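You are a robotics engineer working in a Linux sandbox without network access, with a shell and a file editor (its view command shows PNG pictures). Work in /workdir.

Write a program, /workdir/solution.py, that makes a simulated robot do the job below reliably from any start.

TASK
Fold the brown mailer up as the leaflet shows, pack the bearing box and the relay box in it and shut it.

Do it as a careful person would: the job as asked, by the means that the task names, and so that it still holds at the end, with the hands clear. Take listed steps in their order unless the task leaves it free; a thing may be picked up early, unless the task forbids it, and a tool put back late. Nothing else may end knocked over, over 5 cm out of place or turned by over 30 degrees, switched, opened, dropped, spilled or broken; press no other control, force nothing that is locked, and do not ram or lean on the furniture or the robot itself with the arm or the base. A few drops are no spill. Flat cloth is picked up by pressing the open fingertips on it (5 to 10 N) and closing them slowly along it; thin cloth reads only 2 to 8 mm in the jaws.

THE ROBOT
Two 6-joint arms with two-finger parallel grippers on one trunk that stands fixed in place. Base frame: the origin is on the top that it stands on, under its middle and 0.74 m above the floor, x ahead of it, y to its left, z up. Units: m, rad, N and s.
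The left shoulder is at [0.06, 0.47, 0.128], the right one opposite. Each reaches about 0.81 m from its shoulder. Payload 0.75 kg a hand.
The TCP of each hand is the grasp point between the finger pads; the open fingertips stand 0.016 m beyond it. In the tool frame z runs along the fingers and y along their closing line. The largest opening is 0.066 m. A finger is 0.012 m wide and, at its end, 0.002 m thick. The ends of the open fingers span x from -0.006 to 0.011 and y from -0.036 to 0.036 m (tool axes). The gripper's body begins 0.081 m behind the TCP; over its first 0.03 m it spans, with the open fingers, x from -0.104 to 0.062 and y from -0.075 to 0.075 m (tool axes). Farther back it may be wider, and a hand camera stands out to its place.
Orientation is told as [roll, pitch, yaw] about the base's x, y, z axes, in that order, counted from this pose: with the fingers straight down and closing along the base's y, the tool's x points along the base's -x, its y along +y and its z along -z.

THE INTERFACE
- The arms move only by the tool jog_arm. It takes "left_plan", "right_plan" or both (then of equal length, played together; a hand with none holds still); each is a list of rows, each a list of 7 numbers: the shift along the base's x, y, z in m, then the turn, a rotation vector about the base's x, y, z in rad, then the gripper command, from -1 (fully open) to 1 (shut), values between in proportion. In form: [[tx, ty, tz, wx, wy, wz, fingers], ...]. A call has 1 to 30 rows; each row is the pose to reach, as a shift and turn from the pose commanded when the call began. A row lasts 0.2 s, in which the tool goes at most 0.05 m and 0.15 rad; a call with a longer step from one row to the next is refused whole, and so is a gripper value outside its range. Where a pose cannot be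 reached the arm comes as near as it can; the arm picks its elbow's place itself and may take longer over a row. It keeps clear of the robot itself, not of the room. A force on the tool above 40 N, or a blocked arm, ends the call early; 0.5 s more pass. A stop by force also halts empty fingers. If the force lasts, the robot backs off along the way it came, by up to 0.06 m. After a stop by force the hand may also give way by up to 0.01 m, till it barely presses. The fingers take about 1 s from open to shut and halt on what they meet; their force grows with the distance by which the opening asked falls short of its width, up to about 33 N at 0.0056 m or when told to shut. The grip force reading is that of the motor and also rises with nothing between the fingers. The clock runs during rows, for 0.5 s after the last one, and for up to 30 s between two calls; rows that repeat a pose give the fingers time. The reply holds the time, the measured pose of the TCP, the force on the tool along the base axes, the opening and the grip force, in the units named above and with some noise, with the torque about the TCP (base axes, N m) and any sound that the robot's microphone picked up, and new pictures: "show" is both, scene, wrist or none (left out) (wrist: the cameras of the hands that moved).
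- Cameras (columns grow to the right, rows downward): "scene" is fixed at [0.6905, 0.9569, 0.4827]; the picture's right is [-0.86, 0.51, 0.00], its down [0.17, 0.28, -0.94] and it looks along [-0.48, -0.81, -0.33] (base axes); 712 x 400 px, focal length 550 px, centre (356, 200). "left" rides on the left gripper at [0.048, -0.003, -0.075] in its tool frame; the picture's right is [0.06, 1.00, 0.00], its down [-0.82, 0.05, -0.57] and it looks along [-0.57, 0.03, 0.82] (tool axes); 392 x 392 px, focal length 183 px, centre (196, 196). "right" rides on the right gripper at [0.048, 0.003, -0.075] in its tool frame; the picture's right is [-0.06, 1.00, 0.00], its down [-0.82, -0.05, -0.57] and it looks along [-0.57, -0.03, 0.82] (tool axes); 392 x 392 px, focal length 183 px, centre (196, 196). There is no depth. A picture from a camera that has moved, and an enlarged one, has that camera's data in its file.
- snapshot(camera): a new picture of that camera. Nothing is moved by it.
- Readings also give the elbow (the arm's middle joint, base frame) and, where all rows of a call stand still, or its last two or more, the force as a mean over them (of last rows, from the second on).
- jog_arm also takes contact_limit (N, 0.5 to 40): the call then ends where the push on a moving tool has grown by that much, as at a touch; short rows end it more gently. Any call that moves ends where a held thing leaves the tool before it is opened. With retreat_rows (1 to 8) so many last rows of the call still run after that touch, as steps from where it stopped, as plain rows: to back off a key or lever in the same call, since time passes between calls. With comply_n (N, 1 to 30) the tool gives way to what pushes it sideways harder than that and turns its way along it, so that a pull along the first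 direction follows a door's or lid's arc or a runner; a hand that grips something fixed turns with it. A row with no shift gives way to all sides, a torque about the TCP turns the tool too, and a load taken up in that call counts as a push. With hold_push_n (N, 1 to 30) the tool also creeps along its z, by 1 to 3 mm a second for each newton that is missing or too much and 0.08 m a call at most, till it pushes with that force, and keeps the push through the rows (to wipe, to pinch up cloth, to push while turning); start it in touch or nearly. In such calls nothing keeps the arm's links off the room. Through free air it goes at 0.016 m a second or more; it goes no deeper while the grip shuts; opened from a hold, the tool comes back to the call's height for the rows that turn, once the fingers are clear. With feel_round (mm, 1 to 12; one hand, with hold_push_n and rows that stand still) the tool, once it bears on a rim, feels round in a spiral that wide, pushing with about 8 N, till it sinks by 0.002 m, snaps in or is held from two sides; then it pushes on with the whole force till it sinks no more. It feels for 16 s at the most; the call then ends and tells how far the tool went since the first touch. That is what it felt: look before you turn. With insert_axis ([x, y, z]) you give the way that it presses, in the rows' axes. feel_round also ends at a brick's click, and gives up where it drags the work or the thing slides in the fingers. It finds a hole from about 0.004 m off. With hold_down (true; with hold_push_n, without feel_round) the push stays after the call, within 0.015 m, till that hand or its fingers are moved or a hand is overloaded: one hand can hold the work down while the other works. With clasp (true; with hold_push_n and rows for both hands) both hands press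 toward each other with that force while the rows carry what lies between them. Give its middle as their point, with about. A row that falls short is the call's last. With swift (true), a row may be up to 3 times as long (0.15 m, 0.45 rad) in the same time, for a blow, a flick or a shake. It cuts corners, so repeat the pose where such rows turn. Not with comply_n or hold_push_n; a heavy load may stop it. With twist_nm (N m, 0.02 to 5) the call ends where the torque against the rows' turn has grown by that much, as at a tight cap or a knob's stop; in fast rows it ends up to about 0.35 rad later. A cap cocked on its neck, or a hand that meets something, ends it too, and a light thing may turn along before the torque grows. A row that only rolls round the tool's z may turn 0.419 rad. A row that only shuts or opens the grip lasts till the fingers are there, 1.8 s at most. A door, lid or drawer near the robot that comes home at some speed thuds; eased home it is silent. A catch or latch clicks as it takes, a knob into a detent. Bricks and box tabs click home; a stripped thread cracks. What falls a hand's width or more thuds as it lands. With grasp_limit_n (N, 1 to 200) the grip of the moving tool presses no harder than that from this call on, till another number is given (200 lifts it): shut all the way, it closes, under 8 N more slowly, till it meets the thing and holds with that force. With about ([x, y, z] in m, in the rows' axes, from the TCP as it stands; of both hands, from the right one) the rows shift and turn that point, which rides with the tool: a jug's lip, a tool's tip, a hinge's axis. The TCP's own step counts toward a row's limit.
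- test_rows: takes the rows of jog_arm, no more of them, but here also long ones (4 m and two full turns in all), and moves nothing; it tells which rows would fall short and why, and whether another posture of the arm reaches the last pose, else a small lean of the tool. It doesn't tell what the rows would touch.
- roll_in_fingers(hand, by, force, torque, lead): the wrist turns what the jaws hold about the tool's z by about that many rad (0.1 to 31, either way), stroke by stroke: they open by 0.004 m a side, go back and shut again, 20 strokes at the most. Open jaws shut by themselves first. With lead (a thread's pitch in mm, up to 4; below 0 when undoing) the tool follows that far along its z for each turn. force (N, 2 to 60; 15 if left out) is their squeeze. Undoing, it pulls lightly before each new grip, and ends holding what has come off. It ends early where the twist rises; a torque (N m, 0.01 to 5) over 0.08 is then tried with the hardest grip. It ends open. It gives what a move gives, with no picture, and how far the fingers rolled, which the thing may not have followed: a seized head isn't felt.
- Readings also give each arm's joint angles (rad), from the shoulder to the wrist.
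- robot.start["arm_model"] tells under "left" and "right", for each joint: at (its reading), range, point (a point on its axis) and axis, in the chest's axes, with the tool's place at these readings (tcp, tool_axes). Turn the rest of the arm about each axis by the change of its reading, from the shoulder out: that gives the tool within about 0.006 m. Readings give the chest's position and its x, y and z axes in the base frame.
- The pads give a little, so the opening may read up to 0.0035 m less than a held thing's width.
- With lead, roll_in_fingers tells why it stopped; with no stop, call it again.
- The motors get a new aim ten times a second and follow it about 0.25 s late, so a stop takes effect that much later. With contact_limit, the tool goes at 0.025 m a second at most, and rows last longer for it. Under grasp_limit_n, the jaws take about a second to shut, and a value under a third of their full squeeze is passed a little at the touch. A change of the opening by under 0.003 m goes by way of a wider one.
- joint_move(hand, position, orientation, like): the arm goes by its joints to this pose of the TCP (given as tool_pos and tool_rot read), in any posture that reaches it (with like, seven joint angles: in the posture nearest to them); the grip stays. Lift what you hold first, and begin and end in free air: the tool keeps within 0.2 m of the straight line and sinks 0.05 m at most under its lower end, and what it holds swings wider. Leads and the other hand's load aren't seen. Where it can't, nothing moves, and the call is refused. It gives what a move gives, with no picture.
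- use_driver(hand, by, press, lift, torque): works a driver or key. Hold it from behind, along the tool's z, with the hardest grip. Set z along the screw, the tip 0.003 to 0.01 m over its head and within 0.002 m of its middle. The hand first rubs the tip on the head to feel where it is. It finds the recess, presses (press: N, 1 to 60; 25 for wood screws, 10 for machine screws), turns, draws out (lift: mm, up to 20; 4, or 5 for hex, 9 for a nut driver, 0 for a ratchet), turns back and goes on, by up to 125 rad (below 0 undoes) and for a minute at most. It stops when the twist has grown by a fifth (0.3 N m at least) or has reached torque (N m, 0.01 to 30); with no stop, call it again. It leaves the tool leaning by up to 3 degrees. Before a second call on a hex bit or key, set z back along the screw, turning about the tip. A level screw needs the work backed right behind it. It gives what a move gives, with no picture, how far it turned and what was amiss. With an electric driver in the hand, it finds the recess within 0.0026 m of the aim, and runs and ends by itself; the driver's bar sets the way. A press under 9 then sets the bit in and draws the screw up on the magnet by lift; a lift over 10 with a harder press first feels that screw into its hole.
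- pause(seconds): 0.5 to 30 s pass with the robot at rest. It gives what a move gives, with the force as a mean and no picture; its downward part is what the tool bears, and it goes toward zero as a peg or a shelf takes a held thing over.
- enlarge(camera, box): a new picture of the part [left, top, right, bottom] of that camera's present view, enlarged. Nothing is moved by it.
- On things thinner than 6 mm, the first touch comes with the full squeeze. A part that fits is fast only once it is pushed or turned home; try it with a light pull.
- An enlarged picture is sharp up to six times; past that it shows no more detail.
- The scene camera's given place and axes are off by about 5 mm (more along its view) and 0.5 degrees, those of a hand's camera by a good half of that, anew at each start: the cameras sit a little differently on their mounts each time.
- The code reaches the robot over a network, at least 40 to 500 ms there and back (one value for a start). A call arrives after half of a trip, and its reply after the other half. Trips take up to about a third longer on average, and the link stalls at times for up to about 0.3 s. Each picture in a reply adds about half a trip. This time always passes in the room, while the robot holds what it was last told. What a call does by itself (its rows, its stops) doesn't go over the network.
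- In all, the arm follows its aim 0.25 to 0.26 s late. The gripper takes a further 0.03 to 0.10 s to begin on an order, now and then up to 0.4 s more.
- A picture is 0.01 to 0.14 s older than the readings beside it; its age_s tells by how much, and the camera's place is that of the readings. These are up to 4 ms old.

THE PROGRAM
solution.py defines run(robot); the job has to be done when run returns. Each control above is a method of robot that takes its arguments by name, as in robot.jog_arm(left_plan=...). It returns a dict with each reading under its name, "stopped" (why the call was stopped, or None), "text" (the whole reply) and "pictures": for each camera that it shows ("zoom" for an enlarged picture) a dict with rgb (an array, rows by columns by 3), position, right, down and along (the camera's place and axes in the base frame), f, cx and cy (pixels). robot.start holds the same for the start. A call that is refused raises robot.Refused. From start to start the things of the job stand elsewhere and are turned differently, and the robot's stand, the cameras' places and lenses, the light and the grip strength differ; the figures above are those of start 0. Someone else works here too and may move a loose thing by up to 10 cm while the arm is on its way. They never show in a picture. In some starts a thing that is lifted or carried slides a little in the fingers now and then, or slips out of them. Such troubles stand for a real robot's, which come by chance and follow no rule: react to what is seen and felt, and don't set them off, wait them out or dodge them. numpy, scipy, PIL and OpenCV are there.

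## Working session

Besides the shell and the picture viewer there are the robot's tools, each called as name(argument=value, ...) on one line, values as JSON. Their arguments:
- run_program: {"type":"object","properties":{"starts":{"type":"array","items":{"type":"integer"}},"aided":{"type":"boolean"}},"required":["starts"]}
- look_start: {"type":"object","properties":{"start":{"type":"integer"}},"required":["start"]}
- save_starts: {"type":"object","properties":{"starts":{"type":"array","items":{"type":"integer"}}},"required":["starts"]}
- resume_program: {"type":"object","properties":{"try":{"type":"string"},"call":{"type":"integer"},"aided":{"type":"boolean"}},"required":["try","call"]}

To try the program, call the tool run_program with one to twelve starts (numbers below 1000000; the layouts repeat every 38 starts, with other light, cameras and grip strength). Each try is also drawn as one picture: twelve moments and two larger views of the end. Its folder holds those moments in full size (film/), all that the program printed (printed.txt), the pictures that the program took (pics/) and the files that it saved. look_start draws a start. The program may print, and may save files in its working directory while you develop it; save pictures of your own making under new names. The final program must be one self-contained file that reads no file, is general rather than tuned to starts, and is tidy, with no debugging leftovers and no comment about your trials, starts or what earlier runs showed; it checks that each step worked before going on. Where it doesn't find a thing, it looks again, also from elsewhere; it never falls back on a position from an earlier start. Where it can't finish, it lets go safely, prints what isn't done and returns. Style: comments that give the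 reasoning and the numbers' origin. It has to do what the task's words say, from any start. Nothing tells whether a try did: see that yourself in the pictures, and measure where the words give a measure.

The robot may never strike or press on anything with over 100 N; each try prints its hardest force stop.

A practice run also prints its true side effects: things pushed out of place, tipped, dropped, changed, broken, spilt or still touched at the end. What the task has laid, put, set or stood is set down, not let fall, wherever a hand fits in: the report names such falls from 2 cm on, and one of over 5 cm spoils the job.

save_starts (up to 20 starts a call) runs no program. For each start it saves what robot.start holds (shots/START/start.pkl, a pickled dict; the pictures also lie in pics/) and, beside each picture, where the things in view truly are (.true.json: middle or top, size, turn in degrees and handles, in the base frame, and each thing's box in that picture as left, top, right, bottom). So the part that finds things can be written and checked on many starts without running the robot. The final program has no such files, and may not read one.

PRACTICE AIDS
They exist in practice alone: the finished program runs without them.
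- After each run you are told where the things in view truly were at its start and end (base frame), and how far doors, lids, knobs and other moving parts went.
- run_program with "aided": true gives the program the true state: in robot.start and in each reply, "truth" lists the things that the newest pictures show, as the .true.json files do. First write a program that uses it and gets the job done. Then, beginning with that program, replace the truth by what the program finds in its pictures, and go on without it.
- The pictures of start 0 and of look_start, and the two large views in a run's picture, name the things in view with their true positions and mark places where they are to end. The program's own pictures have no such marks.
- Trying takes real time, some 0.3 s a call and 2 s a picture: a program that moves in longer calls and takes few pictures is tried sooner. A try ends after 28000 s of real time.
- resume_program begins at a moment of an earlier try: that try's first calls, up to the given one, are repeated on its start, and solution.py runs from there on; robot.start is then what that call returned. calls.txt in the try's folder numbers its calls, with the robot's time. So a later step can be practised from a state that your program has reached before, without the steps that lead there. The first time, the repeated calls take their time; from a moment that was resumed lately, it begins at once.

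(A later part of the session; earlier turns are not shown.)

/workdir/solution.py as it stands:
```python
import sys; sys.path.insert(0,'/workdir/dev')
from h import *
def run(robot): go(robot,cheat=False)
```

```bash
cd /workdir && head -c 29000 src/p4_job.py
```

```text
# ------------------------------------------------------------------- the job

class Crease(namedtuple("Crease", "panel x y along_x along_y length")):
    """A point on a crease of the flat blank, the way out to the panel's edge, and how far that is."""

    def goal(self, out, z, lean, gap, finger, push_out=0, push_up=0):
        x, y = self.along_x, self.along_y
        return Goal(self.x + out * x, self.y + out * y, z, 90 * x, lean * x, lean * y, gap, finger,
                    (push_out * x, push_out * y, push_up))


FRONT = Crease("front", 45, -54, 0, -1, 59.5)
BACK_EAR = Crease("back ear", 90, 79, 1, 0, 50.8)
INNER = Crease("inner", 159.1, 0, 1, 0, 58.4)
WALL_TOP = Goal(89, -8, 63, 90, 44, 0, 10, -1)
PIVOT = (0, 52, 0)              # middle of the smallest circle round the flat blank
BERTH = 33                      # each box's place, to either side of the tray's middle
PICK_SPOT = (240, 20)           # beside the tray, where a hand can turn freely


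def part_way(start, end, share):
    """A pose of the blank between two others, turning about its pivot."""
    yaw = yaw_of(start) + share * wrap(yaw_of(end) - yaw_of(start))
    pivot = carry(start, PIVOT) * (1 - share) + carry(end, PIVOT) * share
    return on_table(*(pivot - carry(on_table(0, 0, yaw), PIVOT))[:2], yaw)


def front_grip(angle, gap, x, height, out=0, **more):
    """Jaws astride the front wall when that is folded by angle."""
    return Goal(x, -54 - height * cos(angle), HALF_CARD + height * sin(angle), 0, out, angle - 90, gap, **more)


class Job(Rig):
    def __init__(self, robot):
        super().__init__(robot)
        self.seen = {}              # for each small box, the hand on its side and its last place
        self.holder = None          # the hand that holds the tray by a wall's top
        self.first_x = None         # how far ahead the blank was found

    @property
    def safe_x(self):
        """The table may end 120 mm past the blank's middle; this keeps the whole floor on it."""
        return min(BENCH[0, 3], self.first_x + 60)

    def moved(self, arm, goal, frame):
        """A goal for a mailer that lay at frame, told in the present mailer's frame."""
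        return arm.goal_of(arm.pose_of(goal, frame), self.mailer.frame, **goal._asdict())

    # ---- the small boxes

    @staticmethod
    def on_box(arm, item, place):
        """Shut fingertips on a box on the table, the gripper's long side away from the lid."""
        # Near the shoulder the hand leans away from it, or the gripper would meet the arm's base.
        away = lifted(place) - arm.points[0] * (1, 1, 0)
        lean = np.clip((260 - norm(away)) / 3, 0, 42) * unit(away) @ BENCH[:3, :3]
        x, y, _ = carry(inverse(BENCH), lifted(place)) + lean / 4
        return Goal(x * arm.side, y, item.size[2] + 2, -90 if y > 60 else 90, lean[0] * arm.side, lean[1], 0)

    def sight(self, arm, item, goal):
        """Look for a box from this goal. The hand goes there high up and wide of the lid."""
        def zone(spots):
            return (abs(spots - (170, 310 * arm.side)) < (290, 210)).all(-1)

        last, way = self.here(arm, BENCH), []
        if norm((goal.place - last.place)[:2]) > 40 or abs(goal.spin - last.spin) > 30:
            way = [last.but(z=max(last.z, 100))] + [g.but(x=max(g.x, 230), z=125) for g in (last, goal)]
        self.go({arm: way + [goal]}, 150, dwell=1, trim=0.7, frame=BENCH)
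        return find_item(self.hand_view(arm), item, zone)

    def find(self, item):
        """Spot a box from afar, then measure it from close above, where the hand stays."""
        first, place = self.seen[item]
        lookouts = (Goal(230, -20, 130, -90, -12), Goal(230, 100, 130, -90, -15),
                    Goal(250, -110, 150, -90, -15), Goal(210, 20, 150))
        for arm in (first, self.other(first)):
            for lookout in (None, *lookouts):
                if lookout:
                    found = self.sight(arm, item, lookout)
                    place = found and found.place
                for _ in range(3):
                    if place is not None:
                        found = self.sight(arm, item, self.on_box(arm, item, place).by(z=45, gap=OPEN))
                        if found and found.misfit < SHARP and norm(found.place - place) < 30:
                            self.seen[item] = arm, found.place
                            return arm, found
                        place = found and found.place
                place = None
        raise Failed("the %s was not found" % item.name)

    def slide(self, arm, route, frame):
        """Slide a box under a fingertip: the pad grips its top better than the ground does."""
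        self.press({arm: route[0]}, (0, 0, -9), frame)
        for start, end in zip(route, route[1:]):
            drag = 3 * unit(end.place - start.place) - 9 * Z_AXIS
            self.go({arm: [start.toward(end, share).but(spin=route[0].spin, push=drag)
                           for share in (0.2, 1)]}, 60, dwell=1, frame=frame)
        self.lift([arm], 40, frame)

    def shift(self, arm, item, places):
        self.slide(arm, [self.on_box(arm, item, place) for place in places], BENCH)
        self.seen[item] = arm, places[-1]

    def clear_way(self, target):
        """Slide aside any box that lies where the blank or the fingers will pass."""
        frames = [part_way(self.mailer.frame, target, share) for share in np.linspace(0, 1, 30)]
        frames += [on_table(x, 0, 90) for x in np.linspace(min(200, target[0, 3]), 335, 8)]
        free = np.ones((1200, 1200), np.uint8)      # mm, with the base's origin in the middle
        for frame in frames:
            for outline in Mailer(frame).outlines():
                cv2.fillPoly(free, [np.int32(outline[:, 1::-1] + 600)], 0)
        room = cv2.distanceTransform(free, cv2.DIST_L2, 5)
        for item, side in zip(ITEMS, (-1, 1)):
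            self.seen[item] = self.left if side * self.mailer.frame[1, 0] > 0 else self.right, None
            for _ in range(5):
                arm, (_, place, _) = self.find(item)
                if room[tuple(np.int32(place + 600))] > 46:     # half a diagonal and 10 mm
                    break
                spots = grid(np.arange(min(place[0], self.first_x - 70), max(place[0], self.first_x + 90), 5),
                             arm.side * np.arange(170, 390, 5))
                lack = np.maximum(0, 64 - room[tuple(np.int32(spots + 600).T)])
                lack += np.maximum(0, 170 - norm(spots - arm.points[0, :2]))
                self.shift(arm, item, [place, spots[np.argmin(norm(spots - place) + 10 * lack)]])
            else:
                raise Failed("the %s lies in the way" % item.name)
            self.go({arm: [arm.goal.but(z=110), Goal(230, 0, 125, arm.goal.spin)]}, 150, frame=BENCH)
            self.stand_back([arm])

    def pack(self):
        side = self.seen[ITEMS[0]][0].side
        for item, x in zip(ITEMS, (BERTH * side, -BERTH * side)):
            for _ in range(8):
                arm = self.pick(item)
                if arm:
                    self.put_in(arm, item, x * arm.side)
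                    if self.settle(arm, item, x * arm.side):
                        break
            else:
                raise Failed("the %s is not packed" % item.name)

    def pick(self, item):
        """Bring a box beside the tray and grip it across its width; gives the hand, or None."""
        arm, found = self.find(item)
        spot = carry(BENCH, (PICK_SPOT[0] * arm.side, PICK_SPOT[1], 0))[:2]
        if norm(found.place - spot) > 30:
            # A box that lies behind the lid's wing goes outward first.
            corner = [(found.place[0], spot[1])] if abs(found.place[1]) < abs(spot[1]) - 15 else []
            self.shift(arm, item, [found.place, *corner, spot])
            return None
        period = 90 if item.size[0] == item.size[1] else 180

        def grasp(sighting, spin):
            x, y, _ = carry(inverse(BENCH), lifted(sighting.place))
            return Goal(x * arm.side, y, 3, spin + wrap((sighting.yaw - 90) * arm.side - spin, period))

        goal = grasp(found, 90)
        again = self.sight(arm, item, goal.by(z=40))
        if not again or again.misfit > SHARP or norm(again.place - found.place) > 15:
            return None
        goal = grasp(again, goal.spin)
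        self.go({arm: [goal.by(z=22), goal, goal.but(gap=0)]}, 60, dwell=3, frame=BENCH)
        if self.holds(arm, item):
            return arm
        self.go({arm: [self.here(arm, BENCH, gap=OPEN), goal.by(z=60)]}, frame=BENCH)
        return None

    @staticmethod
    def holds(arm, item):
        return -5 < arm.width - item.size[1] < 3

    def put_in(self, arm, item, x):
        """Carry the box low, lift it just over the wall and set it down in its half of the tray."""
        down = Goal(x, 0, 5, 90, gap=0)
        self.go({arm: [self.here(arm).by(z=14), Goal(215, -5, 17, 90, gap=0), Goal(160, -5, 17, 90, gap=0)]},
                trim=0.7)
        if self.holds(arm, item):
            self.go({arm: [down.but(x=145, y=-5, z=80), down.but(y=-5, z=80), down.but(z=25)]}, trim=0.7)
        if self.holds(arm, item):
            self.go({arm: down}, 25)
        release = self.here(arm, gap=item.size[1] + 9)
        self.go({arm: release}, dwell=2)
        self.go({arm: [release.by(z=20), release.but(y=-6, z=95)]})

    def settle(self, arm, item, x):
        """Look into the tray and nudge the box clear of where wings and flap go; False if not there."""
        def local(spots):
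            return carry(inverse(self.mailer.frame), lifted(spots))[..., :2] * (arm.side, 1)

        above, berth = Goal(x, -6, 95, 90), np.array([x, 3])
        for last in (False, False, True):
            self.go({arm: [arm.goal.but(z=95), above]}, dwell=1)
            self.look([arm], move=False)
            found = find_item(self.views[0], item, lambda spots: (abs(local(spots)) < (88, 56)).all(-1), 3)
            if last or not found or norm(local(found.place) - berth) < 7:
                break
            place = local(found.place)
            top = Goal(*np.clip(place, (-55, -22), (55, 28)), item.size[2] + 3, 90, 0, -15, 0)
            self.slide(arm, [top, top.by(*(berth - place))], self.mailer.frame)
        self.go({arm: above.but(x=160, y=-30, z=130)})
        self.stand_back([arm])
        return bool(found)

    # ---- the blank

    def fetch_blank(self):
        self.first_x = self.mailer.frame[0, 3]
        # Never toward the leaflet, which stands just behind the flap.
        target = on_table(max(self.safe_x, self.first_x + 5), 0, 90)
        self.clear_way(target)
        self.square_blank(target)

    def square_blank(self, target):
        """Turn and drag the flat blank to target with two fingertips, 45 degrees a stroke."""
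        solid = cv2.erode(np.uint8(CHART >= 0), np.ones((25, 25)))
        spots = lifted(np.argwhere(solid[::4, ::4])[:, ::-1] * 4 - 300)
        for _ in range(10):
            self.look(self.arms)
            start = self.mailer.frame
            angle = abs(wrap(yaw_of(start) - 90))
            if angle < 3 and norm((start - target)[:2, 3]) < 7:
                return
            frames = [part_way(start, target, share) for share in np.linspace(0, 1 / (angle // 46 + 1), 7)]
            routes = {}
            for arm in self.arms:
                wanted = carry(frames[3], PIVOT) + (45, 125 * arm.side, 0)
                spot = spots[np.argmin(norm((carry(frames[3], spots) - wanted) * (1, 1.5, 1)))]
                routes[arm] = [Goal(*carry(inverse(BENCH) @ frame, spot)[:2] * (arm.side, 1), 4, 90, 10, gap=0)
                               for frame in frames]
            self.drag(routes, (0, 0, -11), frames[-1])
        raise Failed("the blank could not be brought between the arms")

    def recentre(self, short=25):
        """Bring the blank back if it lies more than short mm short of the bench, or far off it."""
        x, y = (self.mailer.frame - BENCH)[:2, 3]
        if not -short < x < 65 or abs(y) > 35 or abs(yaw_of(self.mailer.frame) - 90) > 12:
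            self.square_blank(BENCH)

    def drag(self, routes, push, end):
        self.press({arm: route[0] for arm, route in routes.items()}, push, BENCH)
        plans = {}
        for arm, route in routes.items():
            way = route[-1].place - route[0].place
            friction = 3 * way / max(norm(way), 10)
            plans[arm] = [goal.but(z=arm.goal.z, push=friction + push) for goal in route[1:]]
        self.go(plans, 50, dwell=1, frame=BENCH)
        self.lift(self.arms, 30, BENCH)
        self.mailer.frame = end

    def pinch_up(self, arm, crease, free, force=13, squeeze=7):
        """Raise a flat panel's edge by some 15 degrees, so that a finger fits under it.

        One fingertip presses just inside the crease, the other closes lightly on
        the edge, and the hand rolls about the first.
        """
        name = crease.panel + ("" if crease is FRONT else arm.mark)
        for margin in (3, 2, 4, 1, 5, 3):
            self.press({arm: crease.goal(crease.length + margin - OPEN, 4, 2.3, OPEN, -1)}, (0, 0, -20))
            out = (arm.goal.x - crease.x) * crease.along_x + (arm.goal.y - crease.y) * crease.along_y
            z, gap = arm.goal.z, 46
            self.go({arm: crease.goal(out, z, 2.3, gap, (margin - OPEN) / gap, -2, -20)},
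                    dwell=3, grasp_limit_n=squeeze)
            self.go({arm: [crease.goal(out, z, 2.3 - 42.3 * share, gap, (margin + 4 * share - OPEN) / gap,
                                       2 * share - 2, (20 - force) * share - 20)
                           for share in np.linspace(0, 1, 12)[1:]]})
            self.go({arm: arm.goal.but(gap=OPEN, finger=-1)})
            self.lift([arm], 50, grasp_limit_n=200)
            if self.look(free, {name: (-3, 15, 36)})[name] > 9:
                return
        raise Failed("the %s would not come up" % crease.panel)

    def fold_front(self):
        """Fold the front wall to 147 degrees and hold it there: it then stands at about 88."""
        arm, holder = self.left, self.right
        self.pinch_up(arm, FRONT, self.arms, force=20, squeeze=10)
        self.recentre(7)
        for _ in range(4):
            angle = self.mailer.angles["front"]
            if angle < 50:
                self.scoop_front(arm, holder, angle)
            else:
                self.go({arm: front_grip(angle, 30, 32, 90)}, trim=0.7)
                self.go({arm: [front_grip(angle, gap, 32, 40) for gap in (30, 0)]}, dwell=2)
            # The ears come down on the side walls and bend back, which takes 25 N.
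            self.go({arm: [front_grip(a, 0, 32, 40) for a in np.linspace(max(angle, 70), 138, 8)]
                     + [front_grip(143, 0, 32, 40, push=(0, 0, -10)),
                        front_grip(146, 0, 32, 40, push=(0, 0, -14))]}, dwell=3)
            self.wait(20)
            self.go({arm: [front_grip(140, 0, 32, 40, push=(0, 0, -3))]
                     + [front_grip(a, 0, 32, 40) for a in np.linspace(135, 90, 6)]
                     + [front_grip(90, 30, 32, 40), front_grip(90, 30, 32, 90)]})
            ears = {"front ear" + mark: (-36, -12, 9) for mark in "+-"}
            if self.look(self.arms, {"front": (0, 87, 105), **ears})["front"] > 81:
                return
        raise Failed("the front wall does not stand")

    def scoop_front(self, arm, holder, angle):
        """Lift the front wall to 60 degrees on one finger and close the jaws on it."""
        crease, lean = FRONT._replace(x=32), 30
        depth = (crease.length * sin(angle) - 5) / cos(lean)

        def under(a, share=1):
            push = share * (140 / crease.length * sin(a) + 1.2 * cos(a))    # the crease takes 140 N mm
            return crease.goal(crease.length * cos(a) + HALF_CARD - depth * sin(lean),
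                               crease.length * sin(a) + HALF_CARD - depth * cos(lean),
                               lean, 36, 1, -push).but(out=20)

        def against_holder(goals, **options):
            self.go({arm: goals, holder: [holder.goal.but(push=(0, -goal.push[1], -20)) for goal in goals]},
                    250, **options)

        first = under(angle, 0)
        self.go({arm: Goal(80, -100, 70, 0, 22, -10, 40), holder: Goal(60, 28, 60, 90, 20, gap=0)})
        self.press({holder: Goal(60, 28, 4, 90, 20, gap=0)}, (0, 0, -20))
        self.go({arm: first.by(y=-14, z=30)}, trim=0.7)
        self.go({arm: first.by(y=-14)})
        against_holder([first.by(y=-6), first, under(angle, 0.5)] + [under(a) for a in np.linspace(angle, 60, 7)]
                       + [front_grip(60, gap, 32, 40, 20, finger=0.85, push=(0, 2.5, 0)) for gap in (30, 20)])
        against_holder([front_grip(60, 10, 32, 40, 20, finger=0.6, push=(0, 1, 0)),
                        front_grip(60, 0, 32, 40, 20)], dwell=3)
        self.lift([holder], 30)
        self.go({holder: Goal(170, 15, 100, 90, 10, gap=0)})

    def fold_ears(self, arm):
        holder = self.other(arm)
        self.recentre()
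        self.go({holder: Goal(135, 15, 90, 90, 10, gap=0)})
        self.press({holder: Goal(125, 15, 4, 90, 10, gap=0)}, (0, 0, -20))
        self.look([arm])
        for crease in (INNER, BACK_EAR):
            self.go({arm: crease.goal(crease.length - 50, 90, 0, OPEN, -1)})
            self.pinch_up(arm, crease, [arm])
        for name, fold in (("back ear", self.fold_back_ear), ("front ear", self.fold_front_ear)):
            for _ in range(3):
                fold(arm, self.mailer.angles[name + arm.mark])
                if self.look([arm], {name + arm.mark: (-18, 90, 111)})[name + arm.mark] > 80:
                    break
            else:
                raise Failed("a %s does not stand square" % name)
        self.lift([holder], 80)
        self.stand_back([holder])

    def fold_back_ear(self, arm, angle):
        """One finger lifts the ear, pushes it over and presses it flat: it then stands at 93."""
        ear, lean = BACK_EAR, 20
        depth = min(ear.length * sin(angle) - 5, 13) / cos(lean)

        def at(a, lift=0, press=0):
            tilt = np.interp(a, [90, 140], [lean, 12])
            if a <= 90 - lean:
                return ear.goal(ear.length * cos(a) + HALF_CARD - depth * sin(lean),
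                                ear.length * sin(a) + HALF_CARD - depth * cos(lean), tilt, 40, 1, -lift * cos(a))
            reach = ear.length - max(depth, 12)
            return ear.goal(reach * cos(a) + HALF_CARD * sin(a), HALF_CARD + reach * sin(a) - HALF_CARD * cos(a),
                            tilt, 40, 1, -press * sin(a), press * cos(a))

        self.go({arm: [at(angle).by(x=25, z=75), at(angle).by(x=12, z=30)]}, trim=0.7)
        self.go({arm: at(angle).by(x=12)})
        self.go({arm: [at(a, lift=2.5) for a in np.linspace(min(angle, 70), 70, 6)]
                 + [at(a) for a in np.linspace(70, 172, 8)[1:]] + [at(172, press=5)]}, 40, dwell=4)
        self.go({arm: [at(a) for a in np.linspace(172, 86, 5)] + [at(86).by(x=8), at(86).by(x=8, z=50)]})

    def fold_front_ear(self, arm, angle):
        """Grip the upright ear and swing it to 160 degrees for 10 s: it then stands at 88."""
        wall = self.mailer.angles["front"]

        def at(a, gap, height=34, reach=40):
            return Goal(90 + reach * cos(a), -54 - height * cos(wall) + reach * sin(a) * sin(wall),
                        HALF_CARD + height * sin(wall) + reach * sin(a) * cos(wall),
                        a, 12 * cos(a), 12 * sin(a) + wall - 90, gap)

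        self.go({arm: at(angle, 30, 80)}, trim=0.7)
        self.go({arm: [at(angle, 30), at(angle, 0)]}, dwell=2)
        self.go({arm: [at(a, 0) for a in np.linspace(angle, 162, 26)]})
        self.wait(10)
        self.go({arm: [at(a, 0) for a in np.linspace(155, 90, 10)] + [at(90, 30), at(90, 30, 90)]})

    def raise_back(self):
        """Raise back wall and lid by the right ear, and leave the right hand clamping it.

        The flap lies under the mast, so the left hand first pulls the blank out by
        its front wall, and brings it back while the lid rises.
        """
        puller, lifter = self.left, self.right
        wall = self.look(self.arms)["front"]

        def on_ear(angle, back, gap, above=0, **more):
            return Goal(90, 54 + 36 * cos(angle) - 26 * sin(angle) + above * sin(back),
                        HALF_CARD + 36 * sin(angle) + 26 * cos(angle) + above * cos(back), 90, 0, back, gap, **more)

        self.go({puller: front_grip(wall, 30, 45, 85, 28)}, trim=0.7)
        self.go({puller: [front_grip(wall, gap, 45, 34, 28) for gap in (30, 0)]}, dwell=2)
        far = on_table(327, 0, 90)
        self.go({puller: self.moved(puller, puller.goal.by(z=1), far), lifter: self.moved(lifter, HOME.but(y=50), far)},
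                50, dwell=1)
        self.mailer.frame = far
        self.look([lifter], move=False)
        if self.mailer.frame[0, 3] < 315:
            raise Failed("the blank did not come out from under the mast")
        self.go({lifter: [Goal(120, 70, 100, 90, 5, 15, 30), on_ear(0, 30, 30, 45)]}, trim=0.7)
        self.go({lifter: [on_ear(0, 30, 30), on_ear(0, 30, 0)]}, dwell=2)
        plans = {puller: [], lifter: []}
        for angle in np.arange(2, 90.1, 1.5):
            frame = on_table(max(self.safe_x - 10, np.interp(angle, [30, 45, 80], [327, 290, 170])), 0, 90)
            force = 4 * sin(angle + 35)
            plans[lifter].append(self.moved(lifter, on_ear(angle, 30 - angle / 1.5, 0, push=(0, -force, 0)), frame))
            plans[puller].append(self.moved(puller, front_grip(88, 0, 45, 34, 28, push=(0, force, -3)), frame))
        self.go(plans)
        self.mailer.frame = on_table(*(frame[:2, 3] + (puller.actual - puller.aim)[:2, 3]), 90)
        self.go({lifter: on_ear(92, -30, 0, push=(0, -3, -15)), puller: self.here(puller, push=(0, 3, -3))}, 25)
        self.go({lifter: self.here(lifter, push=(0, 0, -15)), puller: self.here(puller, push=NO_PUSH)})
        self.go({puller: [puller.goal.but(gap=36), puller.goal.by(x=20, z=50, gap=36)]})
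        if self.look([puller], {"back": (30, 90, 96), "lid": (-24, 0, 12)})["back"] < 82:
            raise Failed("the back wall is not up")

    def raise_side(self, arm):
        """Lift the side flap by its raised edge until the outer wall stands; it sinks back to 50."""
        for _ in range(3):
            edge = carry(inverse(self.mailer.frame) @ self.mailer.panel_frames()[NAMES.index("inner" + arm.mark)],
                         (217.5 * arm.side, 0, 0))
            x, z, lean, depth = abs(edge[0]) - 93.3, edge[2] - HALF_CARD, 14, min(13, edge[2] - 5)
            radius, first = np.hypot(x, z), np.degrees(np.arctan2(z, x))

            def at(angle, shorter, push=0):
                return Goal(93.3 + (radius - shorter) * cos(angle) + HALF_CARD - depth * sin(lean), -5,
                            HALF_CARD + (radius - shorter) * sin(angle) - depth * cos(lean),
                            90, lean, max(-22, -angle / 2), 40, 1, (-push * cos(angle), 0, 0))

            self.go({arm: [Goal(190, -5, 100, 60, gap=40), at(first, 0).by(x=12, z=30)]}, trim=0.7)
            self.go({arm: at(first, 0).by(x=12)})
            self.go({arm: [at(angle, min(7, (angle - first) / 2.5), 2) for angle in np.linspace(first, 105, 11)]},
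                    40, dwell=15)
            self.go({arm: [at(angle, 5) for angle in (95, 85, 75, 65)] + [at(60, -30)]})
            if self.look([arm], {"outer" + arm.mark: (0, 51, 72), "inner" + arm.mark: (0, 21, 51)})["outer" + arm.mark] > 35:
                return
        raise Failed("a side wall would not come up")

    def ease_back(self):
        """Let the clamped back wall out to 86 degrees: past 90 its corner blocks the wall's top."""
        arm = self.right
        for _ in range(4):
            excess = np.clip(self.mailer.angles["back"] - 86, -7, 7)
            if abs(excess) < 2:
                return
            goal = self.here(arm, push=(0, 0, -8))
            x, y, z = carry(hinge(np.array([0, 54, HALF_CARD]), -X_AXIS * np.radians(excess)), goal.place)
            self.go({arm: goal.but(y=y, z=z, back=goal.back + excess)}, 10, dwell=2)
            self.look([self.left], {"back": (78, 87, 96)})

    def roll_side(self, arm):
        """Roll the inner wall over the ears and lock it; each of its two tabs clicks."""
        wall = [name + arm.mark for name in ("outer", "top", "inner", "front ear", "back ear")]
        for _ in range(4):
            self.check_hold()
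            clicks = self.clicks
            if self.roll_over(arm):
                self.lock_tabs(arm)
            self.go({arm: self.here(arm, push=NO_PUSH, gap=26)})
            self.go({arm: [arm.goal, Goal(88, 3, 85, 90, 0, -15, 26)]}, grasp_limit_n=200)
            self.mailer = self.mailer.folded(dict.fromkeys(wall, 90))
            if self.clicks >= clicks + 2:
                self.look([arm])
                return
            # Unlocked, all three creases spring back to about half.
            if self.look([arm], dict(zip(wall, ((36, 52, 93), (39, 51, 93), (39, 51, 105)))))[wall[0]] > 85:
                if self.mailer.angles[wall[1]] + self.mailer.angles[wall[2]] > 172:
                    return
        raise Failed("the tabs of a side wall are not in their slots")

    def roll_over(self, arm):
        """One finger bends the inner wall down inside the ears, the other keeps the outer wall up."""
        def at(x, z, lean, gap=32):
            return Goal(x, 10, z, 90, lean, -15, gap, -1)

        if self.mailer.angles["top" + arm.mark] < 30:
            self.go({arm: [at(170, 135, 15), at(180, 125, 20), at(175, 78, 20)]}, trim=0.6)
            self.go({arm: [at(150, 75, 25), at(100, 75, 28)]}, 50)
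        else:
            # Once rolled and sprung back, the wall lies low: the outer finger has to pick it up.
            self.go({arm: [at(150, 130, 15), at(135, 105, 28, 52), at(125, 72, 36, 52)]}, trim=0.6)
            self.go({arm: [at(x, z, 38, 52) for x, z in ((85, 70), (68, 77), (58, 79))]}, 30)
        # Pressing near the fold takes so much force that the wall levers the ears into its own way.
        self.go({arm: [at(71, 74, 33), at(68, 64, 20), at(66, 54, 8), at(66, 45, 0)]}, 20, dwell=1)
        return self.here(arm).z < 56 and self.go({arm: [at(68, 33, 0, 30), at(71, 14, -4, 30)]}, 30, dwell=1)

    def lock_tabs(self, arm):
        """Squeeze the double wall, which brings the tabs over their slots, and slide them home."""
        squeeze = Goal(90, 10, 17, 90, 0, -15, 0)
        for lean in (-4, -7, -7):
            # The tabs ride over the floor, so the inner wall and its finger have to rise by 3 mm.
            self.go({arm: [Goal(71, 10, 13, 90, lean, -15, 26 - lean, -1), Goal(84, 10, 18, 90, 0, -15, 13, -1)]},
                    15, dwell=2)
            self.go({arm: squeeze}, dwell=4)
            if arm.width < 12:      # three layers of card
                self.go({arm: squeeze.but(z=9, push=(0, 0, -12))}, 10, dwell=4, grasp_limit_n=8)
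                return

    def left_side(self):
        self.ease_back()
        self.raise_side(self.left)
        self.look([self.left], {"back": (78, 87, 96)}, move=False)
        self.ease_back()
        self.roll_side(self.left)

    def right_side(self):
        arm = self.right
        self.hold(self.left)
        eased = self.here(arm, push=NO_PUSH)
        self.go({arm: [eased, eased.but(gap=20), eased.by(y=-25, z=60, gap=20)]})
        self.look([arm], {"back": (72, 84, 93)})
        self.raise_side(arm)
        self.roll_side(arm)
        self.let_go(self.left)

    def hold(self, arm):
        """Hold the tray by a wall's top, leaning well out of the lid's way.

        The second finger hangs outside the wall, so the first cannot slide into the wing's way.
        """
        self.go({arm: WALL_TOP.by(x=30, z=45, out=30)})
        self.press({arm: WALL_TOP}, (-4.5, 0, -18))
        self.holder = arm

    def check_hold(self):
        """Set the holding finger down anew if the tray has slid from under it."""
        arm = self.holder
        if arm and not 85 < self.here(arm).x < 96:
            self.let_go(arm)
            self.look(self.arms)
            self.hold(arm)
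            self.look([self.other(arm)])

    def let_go(self, arm):
        self.holder = None
        self.lift([arm], 20)
        self.stand_back([arm])

    def square_tray(self):
        """Press each wall's top level, which seats its tabs fully, and set the tray straight."""
        flat = Goal(88, -25, 63, 0, 0, -15, 0)
        self.look(self.arms)
        for arm in self.arms:
            self.go({arm: flat.by(x=30, z=45)})
            self.press({arm: flat}, (0, 0, -22))
            self.let_go(arm)
        target, grip = on_table(self.safe_x, 0, 90), Goal(89.5, -8, 63, 90, 25, gap=0)
        for _ in range(3):
            self.look(self.arms)
            start = self.mailer.frame
            if abs(yaw_of(start) - 90) < 6 and norm((start - target)[:2, 3] * (1, 
```

```bash
cd /workdir && tail -c +29001 src/p4_job.py; cat dev/h.py mk.sh
```

```text
0.6)) < 12:
                return
            self.go({arm: grip.by(x=30, z=45) for arm in self.arms})
            frames = [part_way(start, target, share) for share in np.linspace(0, 1, 5)]
            self.drag({arm: [arm.goal_of(arm.pose_of(grip, frame), BENCH, gap=0, finger=0)
                             for frame in frames] for arm in self.arms}, (-3, 0, -10), target)
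        self.look(self.arms)

    # ---- the lid

    def on_lid(self, slope, x, up, inward, **more):
        """A goal that lies up the lid from its hinge and inward of its middle layer."""
        back = self.mailer.angles["back"]
        return Goal(x, 54 + 59 * cos(back) - up * cos(slope) - inward * sin(slope),
                    HALF_CARD + 59 * sin(back) + up * sin(slope) - inward * cos(slope), **more)

    def fold_wing(self, arm):
        """A wing only enters the tray if it stands at 90 or more, so it is pinched flat on the lid."""
        name = "wing" + arm.mark
        self.hold(self.other(arm))
        self.look([arm])
        for _ in range(5):
            self.check_hold()
            if self.mailer.angles[name] < 35:
                self.crease_wing(arm, self.mailer.angles[name])
                likely = 54
            else:
                likely = 96 if self.pinch_wing(arm) else 66
            lid = self.mailer.angles["lid"]
            if self.look([arm], {"lid": (lid - 15, lid, lid + 15), name: (-9, likely, 111)})[name] > 88 and likely > 90:
                return
        raise Failed("a lid wing does not stand square")

    def crease_wing(self, arm, angle):
        slope, lean = self.mailer.lid_slope, 28

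        def at(a, gap, above=0):
            reach = 32 + above * sin(lean)
            axes = Rotation.from_euler("XZY", [90 - slope, -a, lean], True).as_matrix()
            return self.on_lid(slope, 82.3 + reach * cos(a), 70 + above * cos(lean), reach * sin(a),
                               gap=gap, **leaning(axes))

        self.go({arm: [at(angle, 36, 45).by(x=40, y=-30), at(angle, 36, 45)]}, trim=0.7)
        self.go({arm: [at(angle, 36), at(angle, 0)]}, dwell=2)
        self.go({arm: [at(a, 0) for a in np.linspace(angle, 100, 11)]}, dwell=12)
        self.go({arm: [at(a, 0) for a in range(90, 49, -10)] + [at(50, 24), at(50, 24, 50)]})

    def pinch_wing(self, arm):
        slope = self.mailer.lid_slope

        def at(x, out, gap=42, inward=-5):
            return self.on_lid(slope, x, 70, inward, out=out, back=slope - 90, gap=gap, finger=-1)

        # At more than 40 degrees the hand would line up with the forearm, where the wrist flips.
        self.go({arm: [Goal(160, 20, 130, out=10, gap=44), at(135, 12)]}, trim=0.7)
        self.go({arm: [at(110, 20), at(85, 30), at(62, 37, 36), at(48, 40, 26)]}, 25)
        self.go({arm: at(50, 40, 0, 1.5)}, dwell=8)
        flat = arm.width < 12
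        self.go({arm: [at(52, 40), at(85, 30), at(135, 12), Goal(160, 30, 130, out=10, gap=44)]}, 75)
        return flat

    def fold_wings(self):
        self.fold_wing(self.right)
        self.let_go(self.left)
        self.look(self.arms)
        self.fold_wing(self.left)

    def fold_flap(self):
        """Fold the flap only to 55 degrees for good: its spring is what keeps the lid shut."""
        arm = self.left
        for _ in range(3):
            self.check_hold()
            start, angle = self.mailer.lid_slope, self.mailer.angles["flap"]

            def at(a, gap, reach=36):
                slope = start + 0.15 * (a - angle)
                return self.on_lid(slope, 35, 105 + reach * cos(a), reach * sin(a),
                                   out=25, back=slope - a - 90, gap=gap)

            self.go({arm: [at(angle, 36, 80).by(x=120, y=-30), at(angle, 36, 80)]}, trim=0.7)
            self.go({arm: [at(angle, 36), at(angle, 0)]}, dwell=2)
            self.go({arm: [at(a, 0) for a in np.linspace(angle, 110, 12)]}, dwell=20)
            self.go({arm: [at(a, 0) for a in range(100, 59, -10)]
                     + [at(60, 24), at(60, 24, 80), at(60, 24, 80).by(x=130, y=-20)]})
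            lid = self.mailer.angles["lid"]
            if self.look([arm], {"lid": (lid - 21, lid, lid + 21), "flap": (-9, 57, 81)})["flap"] > 42:
                return
        raise Failed("the tuck flap is not folded")

    def lower_lid(self):
        """Bring the lid down so that the wings enter; held there, it stays half shut."""
        arm = self.left

        def at(slope, inward=-4, push=0):
            return self.on_lid(slope, 25, 93, inward, out=15, back=np.interp(slope, [40, 100], [0, 12]), gap=0,
                               push=(0, -push * sin(slope), -push * cos(slope)))

        self.check_hold()
        start = self.mailer.lid_slope
        self.go({arm: [at(start, -30).by(x=125), at(start, -26)]}, trim=0.7)
        for end in (65, 55, 15):
            self.go({arm: [at(slope, push=1.5) for slope in np.linspace(start, end, 6)]}, 40)
            start = end
            if self.here(arm).y > arm.goal.y + 11:
                raise Failed("a wing does not enter the tray")
        self.wait(10)
        self.go({arm: [at(30), at(50), at(55, -20)]}, 50)
        self.go({arm: arm.goal.by(x=110)})
        self.look([arm], {"back": (81, 87, 93), "lid": (15, 45, 75), "flap": (30, 57, 81)})

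    def tuck(self):
        """The front fingertip bends the flap in behind the wall, the rear one takes over on the lid."""
        arm = self.left

        def on_flap(slope, angle, above=0, push=0):
            return self.on_lid(slope, 25, 105 + 32 * cos(angle) + (2 + above) * sin(angle),
                               32 * sin(angle) - (2 + above) * cos(angle), out=12, back=-38, gap=42, finger=1,
                               push=(0, push * sin(angle - slope), -push * cos(angle - slope)))

        def on_top(slope, back, gap, push):
            return self.on_lid(slope, 25, 74, -2, out=12, back=back, gap=gap, finger=-1, push=(0, 0, -push))

        for most in (114, 118, 122):
            self.check_hold()
            slope, angle = self.mailer.lid_slope, self.mailer.angles["flap"]
            self.go({arm: [on_flap(slope, angle, 40).by(x=110), on_flap(slope, angle, 30),
                           on_flap(slope, angle, 12)]}, trim=0.7)
            self.go({arm: [on_flap(slope + (37 - slope) * share ** 0.5, angle + (most - angle) * share,
                                   push=4 * share) for share in np.linspace(0, 1, 6)]
                     + [on_flap(s, most - (37 - s) / 2, push=3.3) for s in (30, 21)]}, 20, dwell=1)
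            self.go({arm: [on_top(20, -36, 46, 2), on_top(19, -30, 60, 2)]}, 10, dwell=2)
            self.go({arm: [on_top(18, 0, 60, 2), on_top(10, 8, 40, 3), on_top(0, 8, 40, 8)]}, 20, dwell=15)
            self.lift([arm], 90)
            self.look([arm], {"front": (81, 84, 93), "lid": (30, 96, 102), "back": (81, 84, 93),
                              "flap": (21, 84, 99)})
            if self.mailer.lid_slope < 22:
                self.let_go(self.right)
                return
        raise Failed("the flap is not tucked in")

    def press_shut(self):
        """Press the lid home, then stand front and back wall upright, which tightens the flap."""
        self.look(self.arms)
        for force in (10, 13):
            if self.mailer.lid_slope > 0:
                on_lid = Goal(20, -15, 61, 90, 28, gap=0)
                self.go({self.left: on_lid.but(z=115)}, trim=0.7)
                self.press({self.left: on_lid}, (0, 0, -2 * force))
                self.lift([self.left])
            self.squeeze_walls(force)
            angles = self.look(self.arms, {"front": (81, 90, 93), "back": (81, 87, 93), "lid": (30, 93, 102)})
            if self.mailer.lid_slope < 2.5 and min(angles["front"], angles["back"]) > 85:
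                return
        if self.mailer.lid_slope > 4:
            raise Failed("the lid does not stay shut")

    def squeeze_walls(self, force):
        """Push on front and back wall along one line, so that the mailer neither slides nor turns."""
        ways = {self.right: 1, self.left: -1}
        touch = {self.right: Goal(0, -60, 45, 90, 28, -30, 0), self.left: Goal(0, 65, 45, 0, 28, 5, 0)}

        def both(*stages):
            return {arm: [goal.by(y=-ways[arm] * off, z=up, push=(0, ways[arm] * push, 0))
                          for off, up, push in stages] for arm, goal in touch.items()}

        ramp = [(0, 0, force * share) for share in np.linspace(0, 1, 7)]
        self.go(both((18, 55, 0)), trim=0.7)
        self.go(both((18, 0, 0)), trim=0.5)
        self.go(both(*ramp), 25, dwell=15)
        self.go(both(*ramp[::-1], (20, 0, 0)), 25)
        self.go(both((20, 55, 0)))

    def withdraw(self):
        """Let go of everything and take the hands up and away."""
        eased = {arm: self.here(arm, BENCH, push=NO_PUSH) for arm in self.arms}
        self.go({arm: [goal, goal.but(gap=min(OPEN, arm.width + 20))] for arm, goal in eased.items()},
                frame=BENCH, grasp_limit_n=200)
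        self.go({arm: [arm.goal.but(z=max(arm.goal.z, 130)), HOME.by(x=20, z=40)] for arm in self.arms},
                frame=BENCH)

    def steps(self):
        return [
            ("find the blank", self.calibrate),
            ("bring it between the arms", self.fetch_blank),
            ("fold the front wall", self.fold_front),
            ("fold the left ears", lambda: self.fold_ears(self.left)),
            ("fold the right ears", lambda: self.fold_ears(self.right)),
            ("raise the back wall", self.raise_back),
            ("roll the left side wall", self.left_side),
            ("roll the right side wall", self.right_side),
            ("set the tray straight", self.square_tray),
            ("pack the boxes", self.pack),
            ("fold the wings", self.fold_wings),
            ("fold the tuck flap", self.fold_flap),
            ("lower the lid", self.lower_lid),
            ("tuck the flap in", self.tuck),
            ("press the mailer shut", self.press_shut),
        ]


def run(robot):
    job = Job(robot)
    steps = job.steps()
    try:
        while steps:
            steps[0][1]()
            steps.pop(0)
        print("The mailer is folded, packed and shut.")
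    except Exception as trouble:    # whatever went wrong, the hands must still let go
        print("Stopped: %s. Not done: %s." % (trouble, "; ".join(name for name, _ in steps)))
    try:
        job.withdraw()
    except robot.Refused as trouble:
        print("The hands could not be taken away: %s" % trouble)
import sys,pickle,glob,time,traceback
import sol
from sol import *
np.set_printoptions(precision=1,suppress=True,linewidth=200)
TN={'front wall':'front','back wall':'back','lid':'lid','tuck flap':'flap'}
for a,b in(('right','+'),('left','-')):
    for c,d in(('front ear','front ear'),('back ear','back ear'),('lid wing','wing'),('outer wall','outer'),('wall top','top'),('inner wall','inner')): TN[a+' '+c]=d+b
def sh(k): return k.replace('ront ','').replace('ack e','e')
class Dev(Job):
    cheat=False;holder=None
    def __init__(s,robot):
        s.n=0;s.tang={};s.things={};s.shown={};s.Mt=None;s.pics={};s.note(robot.start);s.Ms=s.Mt;super().__init__(robot)
    def __getstate__(s): return {k:v for k,v in s.__dict__.items() if k not in('robot','r')}
    def note(s,r):
        if 'truth' not in r: return
        s.fresh=[]
        for t in r['truth']:
            n=t['name'].replace('brown mailer ','')
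            if n in TN: s.tang[TN[n]]=t['now'];s.fresh.append(TN[n])
            else: s.things[n]=t
            if n=='brown mailer': s.Mt=on_table(t['centre'][0]*1e3,t['centre'][1]*1e3,t['yaw']);s.tilt=t.get('tilt')
    def call(s,c,**k):
        r=super().call(c,**k);s.n+=1;s.note(r)
        extra=[l for l in r['text'].split('\n') if not l.startswith(('left_','right_','chest','time_s','stops so far','hardest')) and 'joints allow' not in l] if c in('jog_arm','pause') else []
        st=[f for f in traceback.extract_stack() if f.filename.endswith('sol.py') and f.name not in('go','play','call','<lambda>')]
        w='/'.join('%s:%d'%(f.name,f.lineno) for f in st[-2:])
        if extra and not re.search('click, click|lock_tabs.*left the tool',w+str(extra)): s.k=getattr(s,'k',0)+1;s.k<9 and print('  !!',s.n,w,[e[:90] for e in extra])
        if c in('jog_arm','pause'):
            s.t=r['time_s'];F=s.mailer.frame;o=[]
            for a in s.arms:
                if a.name+'_plan' in k:
                    p=a.goal_of(a.actual,F).place;q=a.goal_of(a.aim,F).place
                    o.append('%s%s e%s F%s w%.0f'%(a.mark,p.round().astype(int),(p-q).round().astype(int),(np.array(r[a.name+'_force'])@F[:3,:3]*[a.side,1,1]).round().astype(int),a.width))
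                    if a.joints[1]<-.27: print('  posture',s.n,w,a.joints[1].round(2))
            ch=' '.join('%s=%.0f'%(sh(n),v) for n,v in s.tang.items() if abs(v-s.shown.get(n,0))>=1.5 and not s.shown.update({n:v}))
            if s.Mt is not None:
                D=inverse(s.Ms)@s.Mt
                if norm(D[:2,3])>1.9 or abs(yaw_of(D))>1.1 or s.tilt: ch+=' dM(%.0f %.0f %.0f) t%s'%(*D[:2,3],yaw_of(D),s.tilt);s.Ms=s.Mt
            print(s.n,w,*o,'|',ch,*['!!']*len(extra),file=LOG)
        else: s.pics[k['camera']]=list(r['pictures'].values())[0]
        return r
    def hand_view(s,arm):
        v=super().hand_view(arm);v.src=(s.pics[arm.name],v.camera,v.tone,s.other(arm).hulls()[:1]);return v
    def scene_view(s,m=None):
        v=super().scene_view(m);v.src=(s.pics['scene'],v.camera,v.tone,s.left.hulls()+s.right.hulls());return v
def go(robot,src=None,first=0,last=99,cheat=False,fn=None):
    global LOG
    sys.stdout=open('out.txt','w',buffering=1);LOG=open('log.txt','w',buffering=1)
    if src:
        import os
        c=[pickle.load(open(f,'rb')) for f in glob.glob('/workdir/runs/%s/state_%02d_*'%(src,first-1))]
        j=min(c,key=lambda j:norm(j.left.reading[:3,3]-np.array(robot.start['left_tool_pos'])*1e3)+norm(j.right.reading[:3,3]-np.array(robot.start['right_tool_pos'])*1e3)+abs(j.t-robot.start['time_s']))
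        j.robot=robot;j.note(robot.start)
        for a in j.arms: a.read(robot.start)
    else: j=Dev(robot)
    m0,f0=sol.match,sol.find_item
    def match(views,guess,expected,*a):
        t=time.process_time();m,q=m0(views,guess,expected,*a);t=time.process_time()-t
        pickle.dump(dict(views=[v.src for v in views],guess=guess,expected=expected,args=a,Mt=j.Mt,tang=dict(j.tang),est=m,D=getattr(j,'D',None)),open('look_%03d.pkl'%j.n,'wb'))
        o='look %d q%.2f %.0fs M(%.0f %.0f %.0f) '%(j.n,q,t,*m.frame[:2,3],yaw_of(m.frame))+' '.join('%s=%.0f'%(sh(n),m.angles[n]) for n in expected)
        if j.Mt is not None:
            D=inverse(j.D@j.Mt)@m.frame
            o+=' err(%.1f %.1f %.1f) '%(*D[:2,3],yaw_of(D))+' '.join('%s:%.0f/%.0f'%(sh(n),m.angles[n],v) for n,v in j.tang.items() if abs(v-m.angles[n])>3.5)
            if cheat:
                if norm(D[:2,3])>2.5 or abs(yaw_of(D))>1.3: m=Mailer(j.D@j.Mt,m.angles)
                m=m.folded({n:(v if abs(v)>1 else 0) for n,v in j.tang.items()});q=1
        print(o,file=LOG);return m,q
    def find_item(view,item,zone,*a):
        r=f0(view,item,zone,*a);t=j.things.get(item.name)
        pickle.dump(dict(view=view.src,item=item,args=a,true=t),open('item_%03d.pkl'%j.n,'wb'))
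        print('item',j.n,item.name[:5],r and 'm%.1f %s %.0f'%r,t and r and 'err %s %.0f'%(r.place-j.D[:2,3]-np.array(t['centre'][:2])*1e3,wrap(r.yaw-t['yaw'],90)),t and t['centre'],t and t.get('tilt') or '',file=LOG)
        return r
    sol.match=match;sol.find_item=find_item
    if fn: return fn(j)
    for i,(name,f) in enumerate(j.steps()):
        if not first<=i<=last: continue
        print('==',i,name,file=LOG)
        try: f()
        except Exception as e:
            print('FAILED',i,name,j.n,repr(e))
            if not isinstance(e,Failed): traceback.print_exc(file=sys.stdout)
            j.scene_view();return
        if i==0 and j.Mt is not None:
            j.D=pose(np.eye(3),j.mailer.frame[:3,3]-j.Mt[:3,3]);print('cal',j.D[:2,3],'%.1f'%wrap(yaw_of(j.mailer.frame)-yaw_of(j.Mt)),*[x for a in j.arms for x in((a.offsets*1e3).round().astype(int),a.mount[:3,3])])
        j.wait(.5);pickle.dump(j,open('state_%02d_%d.pkl'%(i,j.n),'wb'));print('ok%d@%d'%(i,j.n),end=' ',flush=True)
    if last>50: j.withdraw()
    j.scene_view();print('DONE t=%.0f'%j.t)
cd /workdir; cat src/p[1-4]*.py > dev/sol.py; python3 -m py_compile dev/sol.py
cat > /workdir/solution.py <<F
import sys; sys.path.insert(0,'/workdir/dev')
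from h import *
def run(robot): go(robot,$1)
F
```

```bash
cd /workdir && sed -n '/== 7/,$p' runs/074_start94/log.txt | cut -c1-220 | head -70; echo; grep -n "click" runs/074_start94/out.txt runs/074_start94/calls.txt | head; ls runs/074_start94 | grep -v pkl
```

```text
== 7 roll the right side wall
272 right_side:1367/hold:1380 +[118 -10 111] e[-1 -2  3] F[2 1 4] w10 |  dM(0 -1 -0) t1
273 hold:1381/press:757 +[ 88 -10  74] e[-1 -2  3] F[ 1 -1  5] w10 |  dM(0 0 -0) t1
274 hold:1381/press:761 +[ 88 -10  69] e[-1 -2  6] F[ 7  0 18] w9 | fear+=91
275 hold:1381/press:763 +[ 88 -10  68] e[1 0 0] F[5 2 9] w10 | 
276 right_side:1369 -[86  2 98] e[-2 -3  5] F[ 0 -1 -8] w20 | 
277 look:794/stand_back:787 -[156 -22 135] e[-3 -2  5] F[-10  -7   2] w66 | back=83
look 279 q0.60 0s M(205 0 88) back=83 err(-0.2 -0.7 0.2) inner+:90/99 top+:89/80
280 right_side:1371/raise_side:1289 -[225  -6  38] e[ 0 -1  2] F[-1  0  5] w40 | 
281 right_side:1371/raise_side:1290 -[223  -4   7] e[-2  1  1] F[-2 -2  5] w40 | 
282 right_side:1371/raise_side:1291 -[ 74  -6 105] e[13 -1  4] F[12  7 -3] w40 | inner-=27 top-=7 outer-=88 dM(-2 -1 1) t0
283 right_side:1371/raise_side:1291 -[ 62  -6 102] e[ 0 -1  2] F[12  6 -2] w40 | inner-=32 top-=10 outer-=90
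284 right_side:1371/raise_side:1293 -[167  -6 120] e[-1 -1 -1] F[-10  -7  -1] w40 | inner-=18 top-=1 outer-=48
285 look:794/stand_back:787 -[158 -19 130] e[-2  1  0] F[-8 -5  1] w66 | 
look 287 q0.58 0s M(205 -1 89) outer-=48 inner-=22 err(-0.4 -0.4 -0.1) inner+:91/99 top+:89/80 inner-:22/18
288 roll_side:1316/roll_over:1336 -[175  10  79] e[0 0 1] F[ 0 -2  6] w32 | 
289 roll_side:1316/roll_over:1337 -[100  10  76] e[0 0 1] F[10  5  2] w32 | inner-=20 outer-=85
290 roll_side:1316/roll_over:1343 -[65  8 50] e[-1 -2  5] F[8 2 3] w32 | inner-=36 top-=86 outer-=91 fear-=96 bear-=95
291 roll_side:1316/roll_over:1344 -[68 10 18] e[-3  0  4] F[10  5  0] w30 | inner-=72 top-=87 outer-=89 fear-=91 bear-=90
292 roll_side:1317/lock_tabs:1351 -[84  9 17] e[ 0 -1 -1] F[ 3  1 -1] w13 | fear+=89 inner-=106 top-=70 dM(-2 -0 -0) t0 !!
293 roll_side:1317/lock_tabs:1351 +[88 -9 68] e[ 0  1 -1] F[ 0 -1 -2] w10 -[84 10 17] e[ 0  0 -1] F[-1  0 -4] w13 | 
294 roll_side:1317/lock_tabs:1353 -[90 10 17] e[0 0 0] F[8 4 0] w8 | inner-=110 dM(2 1 -0) t0
295 roll_side:1317/lock_tabs:1355 -[90 10  4] e[ 0  0 -5] F[-2 -2 10] w9 | inner-=102 top-=78
296 right_side:1372/roll_side:1318 -[91  9  4] e[0 0 0] F[3 1 2] w26 | inner+=98
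297 right_side:1372/roll_side:1319 -[87  2 84] e[-1 -1 -1] F[-1  1 -7] w26 | 
298 look:794/stand_back:787 -[158 -19 130] e[-1 -1  0] F[-10  -6   3] w66 | front=86
look 300 q0.61 0s M(205 -0 89) outer-=89 top-=78 inner-=48 err(0.6 -0.5 0.2) inner+:91/98 top+:89/81 inner-:48/101
301 roll_side:1316/roll_over:1340 -[125  11  72] e[0 1 0] F[-1 -2  5] w52 | 
302 roll_side:1316/roll_over:1341 -[57 10 80] e[-1  0  1] F[8 5 1] w52 | 
303 roll_side:1316/roll_over:1343 -[66 10 47] e[0 0 2] F[12  5 -1] w32 | 
304 roll_side:1316/roll_over:1344 -[70 10 17] e[-1  0  3] F[11  5  0] w30 | 
305 roll_side:1317/lock_tabs:1351 -[84 10 17] e[ 0  0 -1] F[-13  -7  -2] w13 | 
306 roll_side:1317/lock_tabs:1353 -[90 10 17] e[0 0 0] F[-6 -4  6] w8 | 
307 roll_side:1317/lock_tabs:1355 -[91 10  5] e[ 1  0 -4] F[-1 -1 10] w9 | 
308 right_side:1372/roll_side:1318 -[92  9  4] e[ 1 -1 -1] F[1 0 3] w26 | inner-=100
309 right_side:1372/roll_side:1319 -[87  3 84] e[-1  0 -1] F[-1  0 -8] w26 | 
310 look:794/stand_back:787 -[160 -18 131] e[ 0 -1  1] F[-11  -7   2] w66 | 
look 312 q0.61 0s M(205 -0 89) outer-=89 top-=79 inner-=48 err(-0.5 -0.2 0.3) inner+:92/98 top+:90/81 inner-:48/100
313 roll_side:1316/roll_over:1340 -[124  11  72] e[-1  1  0] F[-1  0  5] w52 | 
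314 roll_side:1316/roll_over:1341 -[58 10 79] e[0 0 0] F[9 5 2] w52 | 
315 roll_side:1316/roll_over:1343 -[66  9 48] e[ 0 -1  3] F[12  6 -1] w32 | 
316 roll_side:1316/roll_over:1344 -[70 10 18] e[-1  0  4] F[9 5 1] w30 | 
317 roll_side:1317/lock_tabs:1351 -[84 10 18] e[0 0 0] F[-13  -7  -2] w13 | 
318 roll_side:1317/lock_tabs:1353 -[90 10 18] e[0 0 1] F[-3 -2  3] w8 | inner-=102
319 roll_side:1317/lock_tabs:1355 -[91 10  4] e[ 1  0 -5] F[-7 -4  8] w9 | inner-=100 top-=80
320 right_side:1372/roll_side:1318 -[92 10  4] e[1 0 0] F[-3 -2  2] w26 | 
321 right_side:1372/roll_side:1319 -[89  2 84] e[ 1 -1 -1] F[ 0  1 -8] w26 | 
322 look:794/stand_back:787 -[159 -17 130] e[ 0 -1  0] F[-11  -6   3] w66 | 
look 324 q0.62 0s M(205 -0 89) outer-=89 top-=79 inner-=48 err(0.4 -0.5 0.5) inner+:93/98 top+:90/81 inner-:48/100
325 roll_side:1316/roll_over:1340 -[125  11  73] e[0 1 1] F[-1 -1  5] w52 | 
326 roll_side:1316/roll_over:1341 -[59 10 79] e[1 0 0] F[9 4 1] w52 | 
327 roll_side:1316/roll_over:1343 -[66 10 47] e[0 0 2] F[12  6 -1] w32 | top-=79
328 roll_side:1316/roll_over:1344 -[71 10 16] e[0 0 2] F[12  6  1] w30 | 
329 roll_side:1317/lock_tabs:1351 -[84 10 17] e[ 0  0 -1] F[-13  -6  -3] w13 | 
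330 roll_side:1317/lock_tabs:1353 -[90 10 17] e[0 0 0] F[-6 -4  6] w8 | 
331 roll_side:1317/lock_tabs:1355 -[91 10  5] e[ 1  0 -4] F[-1  0 10] w9 | 
332 right_side:1372/roll_side:1318 -[92 10  4] e[ 2  0 -2] F[2 1 2] w26 | 
333 right_side:1372/roll_side:1319 -[89  3 84] e[ 1  0 -1] F[ 0  0 -7] w26 | 
334 look:794/stand_back:787 -[160 -17 130] e[ 0 -1  0] F[-11  -7   2] w66 | 
look 336 q0.61 0s M(205 -1 90) outer-=89 top-=79 inner-=48 err(0.1 -0.6 0.6) inner+:93/98 top+:90/82 inner-:48/100

calls.txt
film
film.png
log.txt
out.txt
pics
printed.txt
solution.py
```

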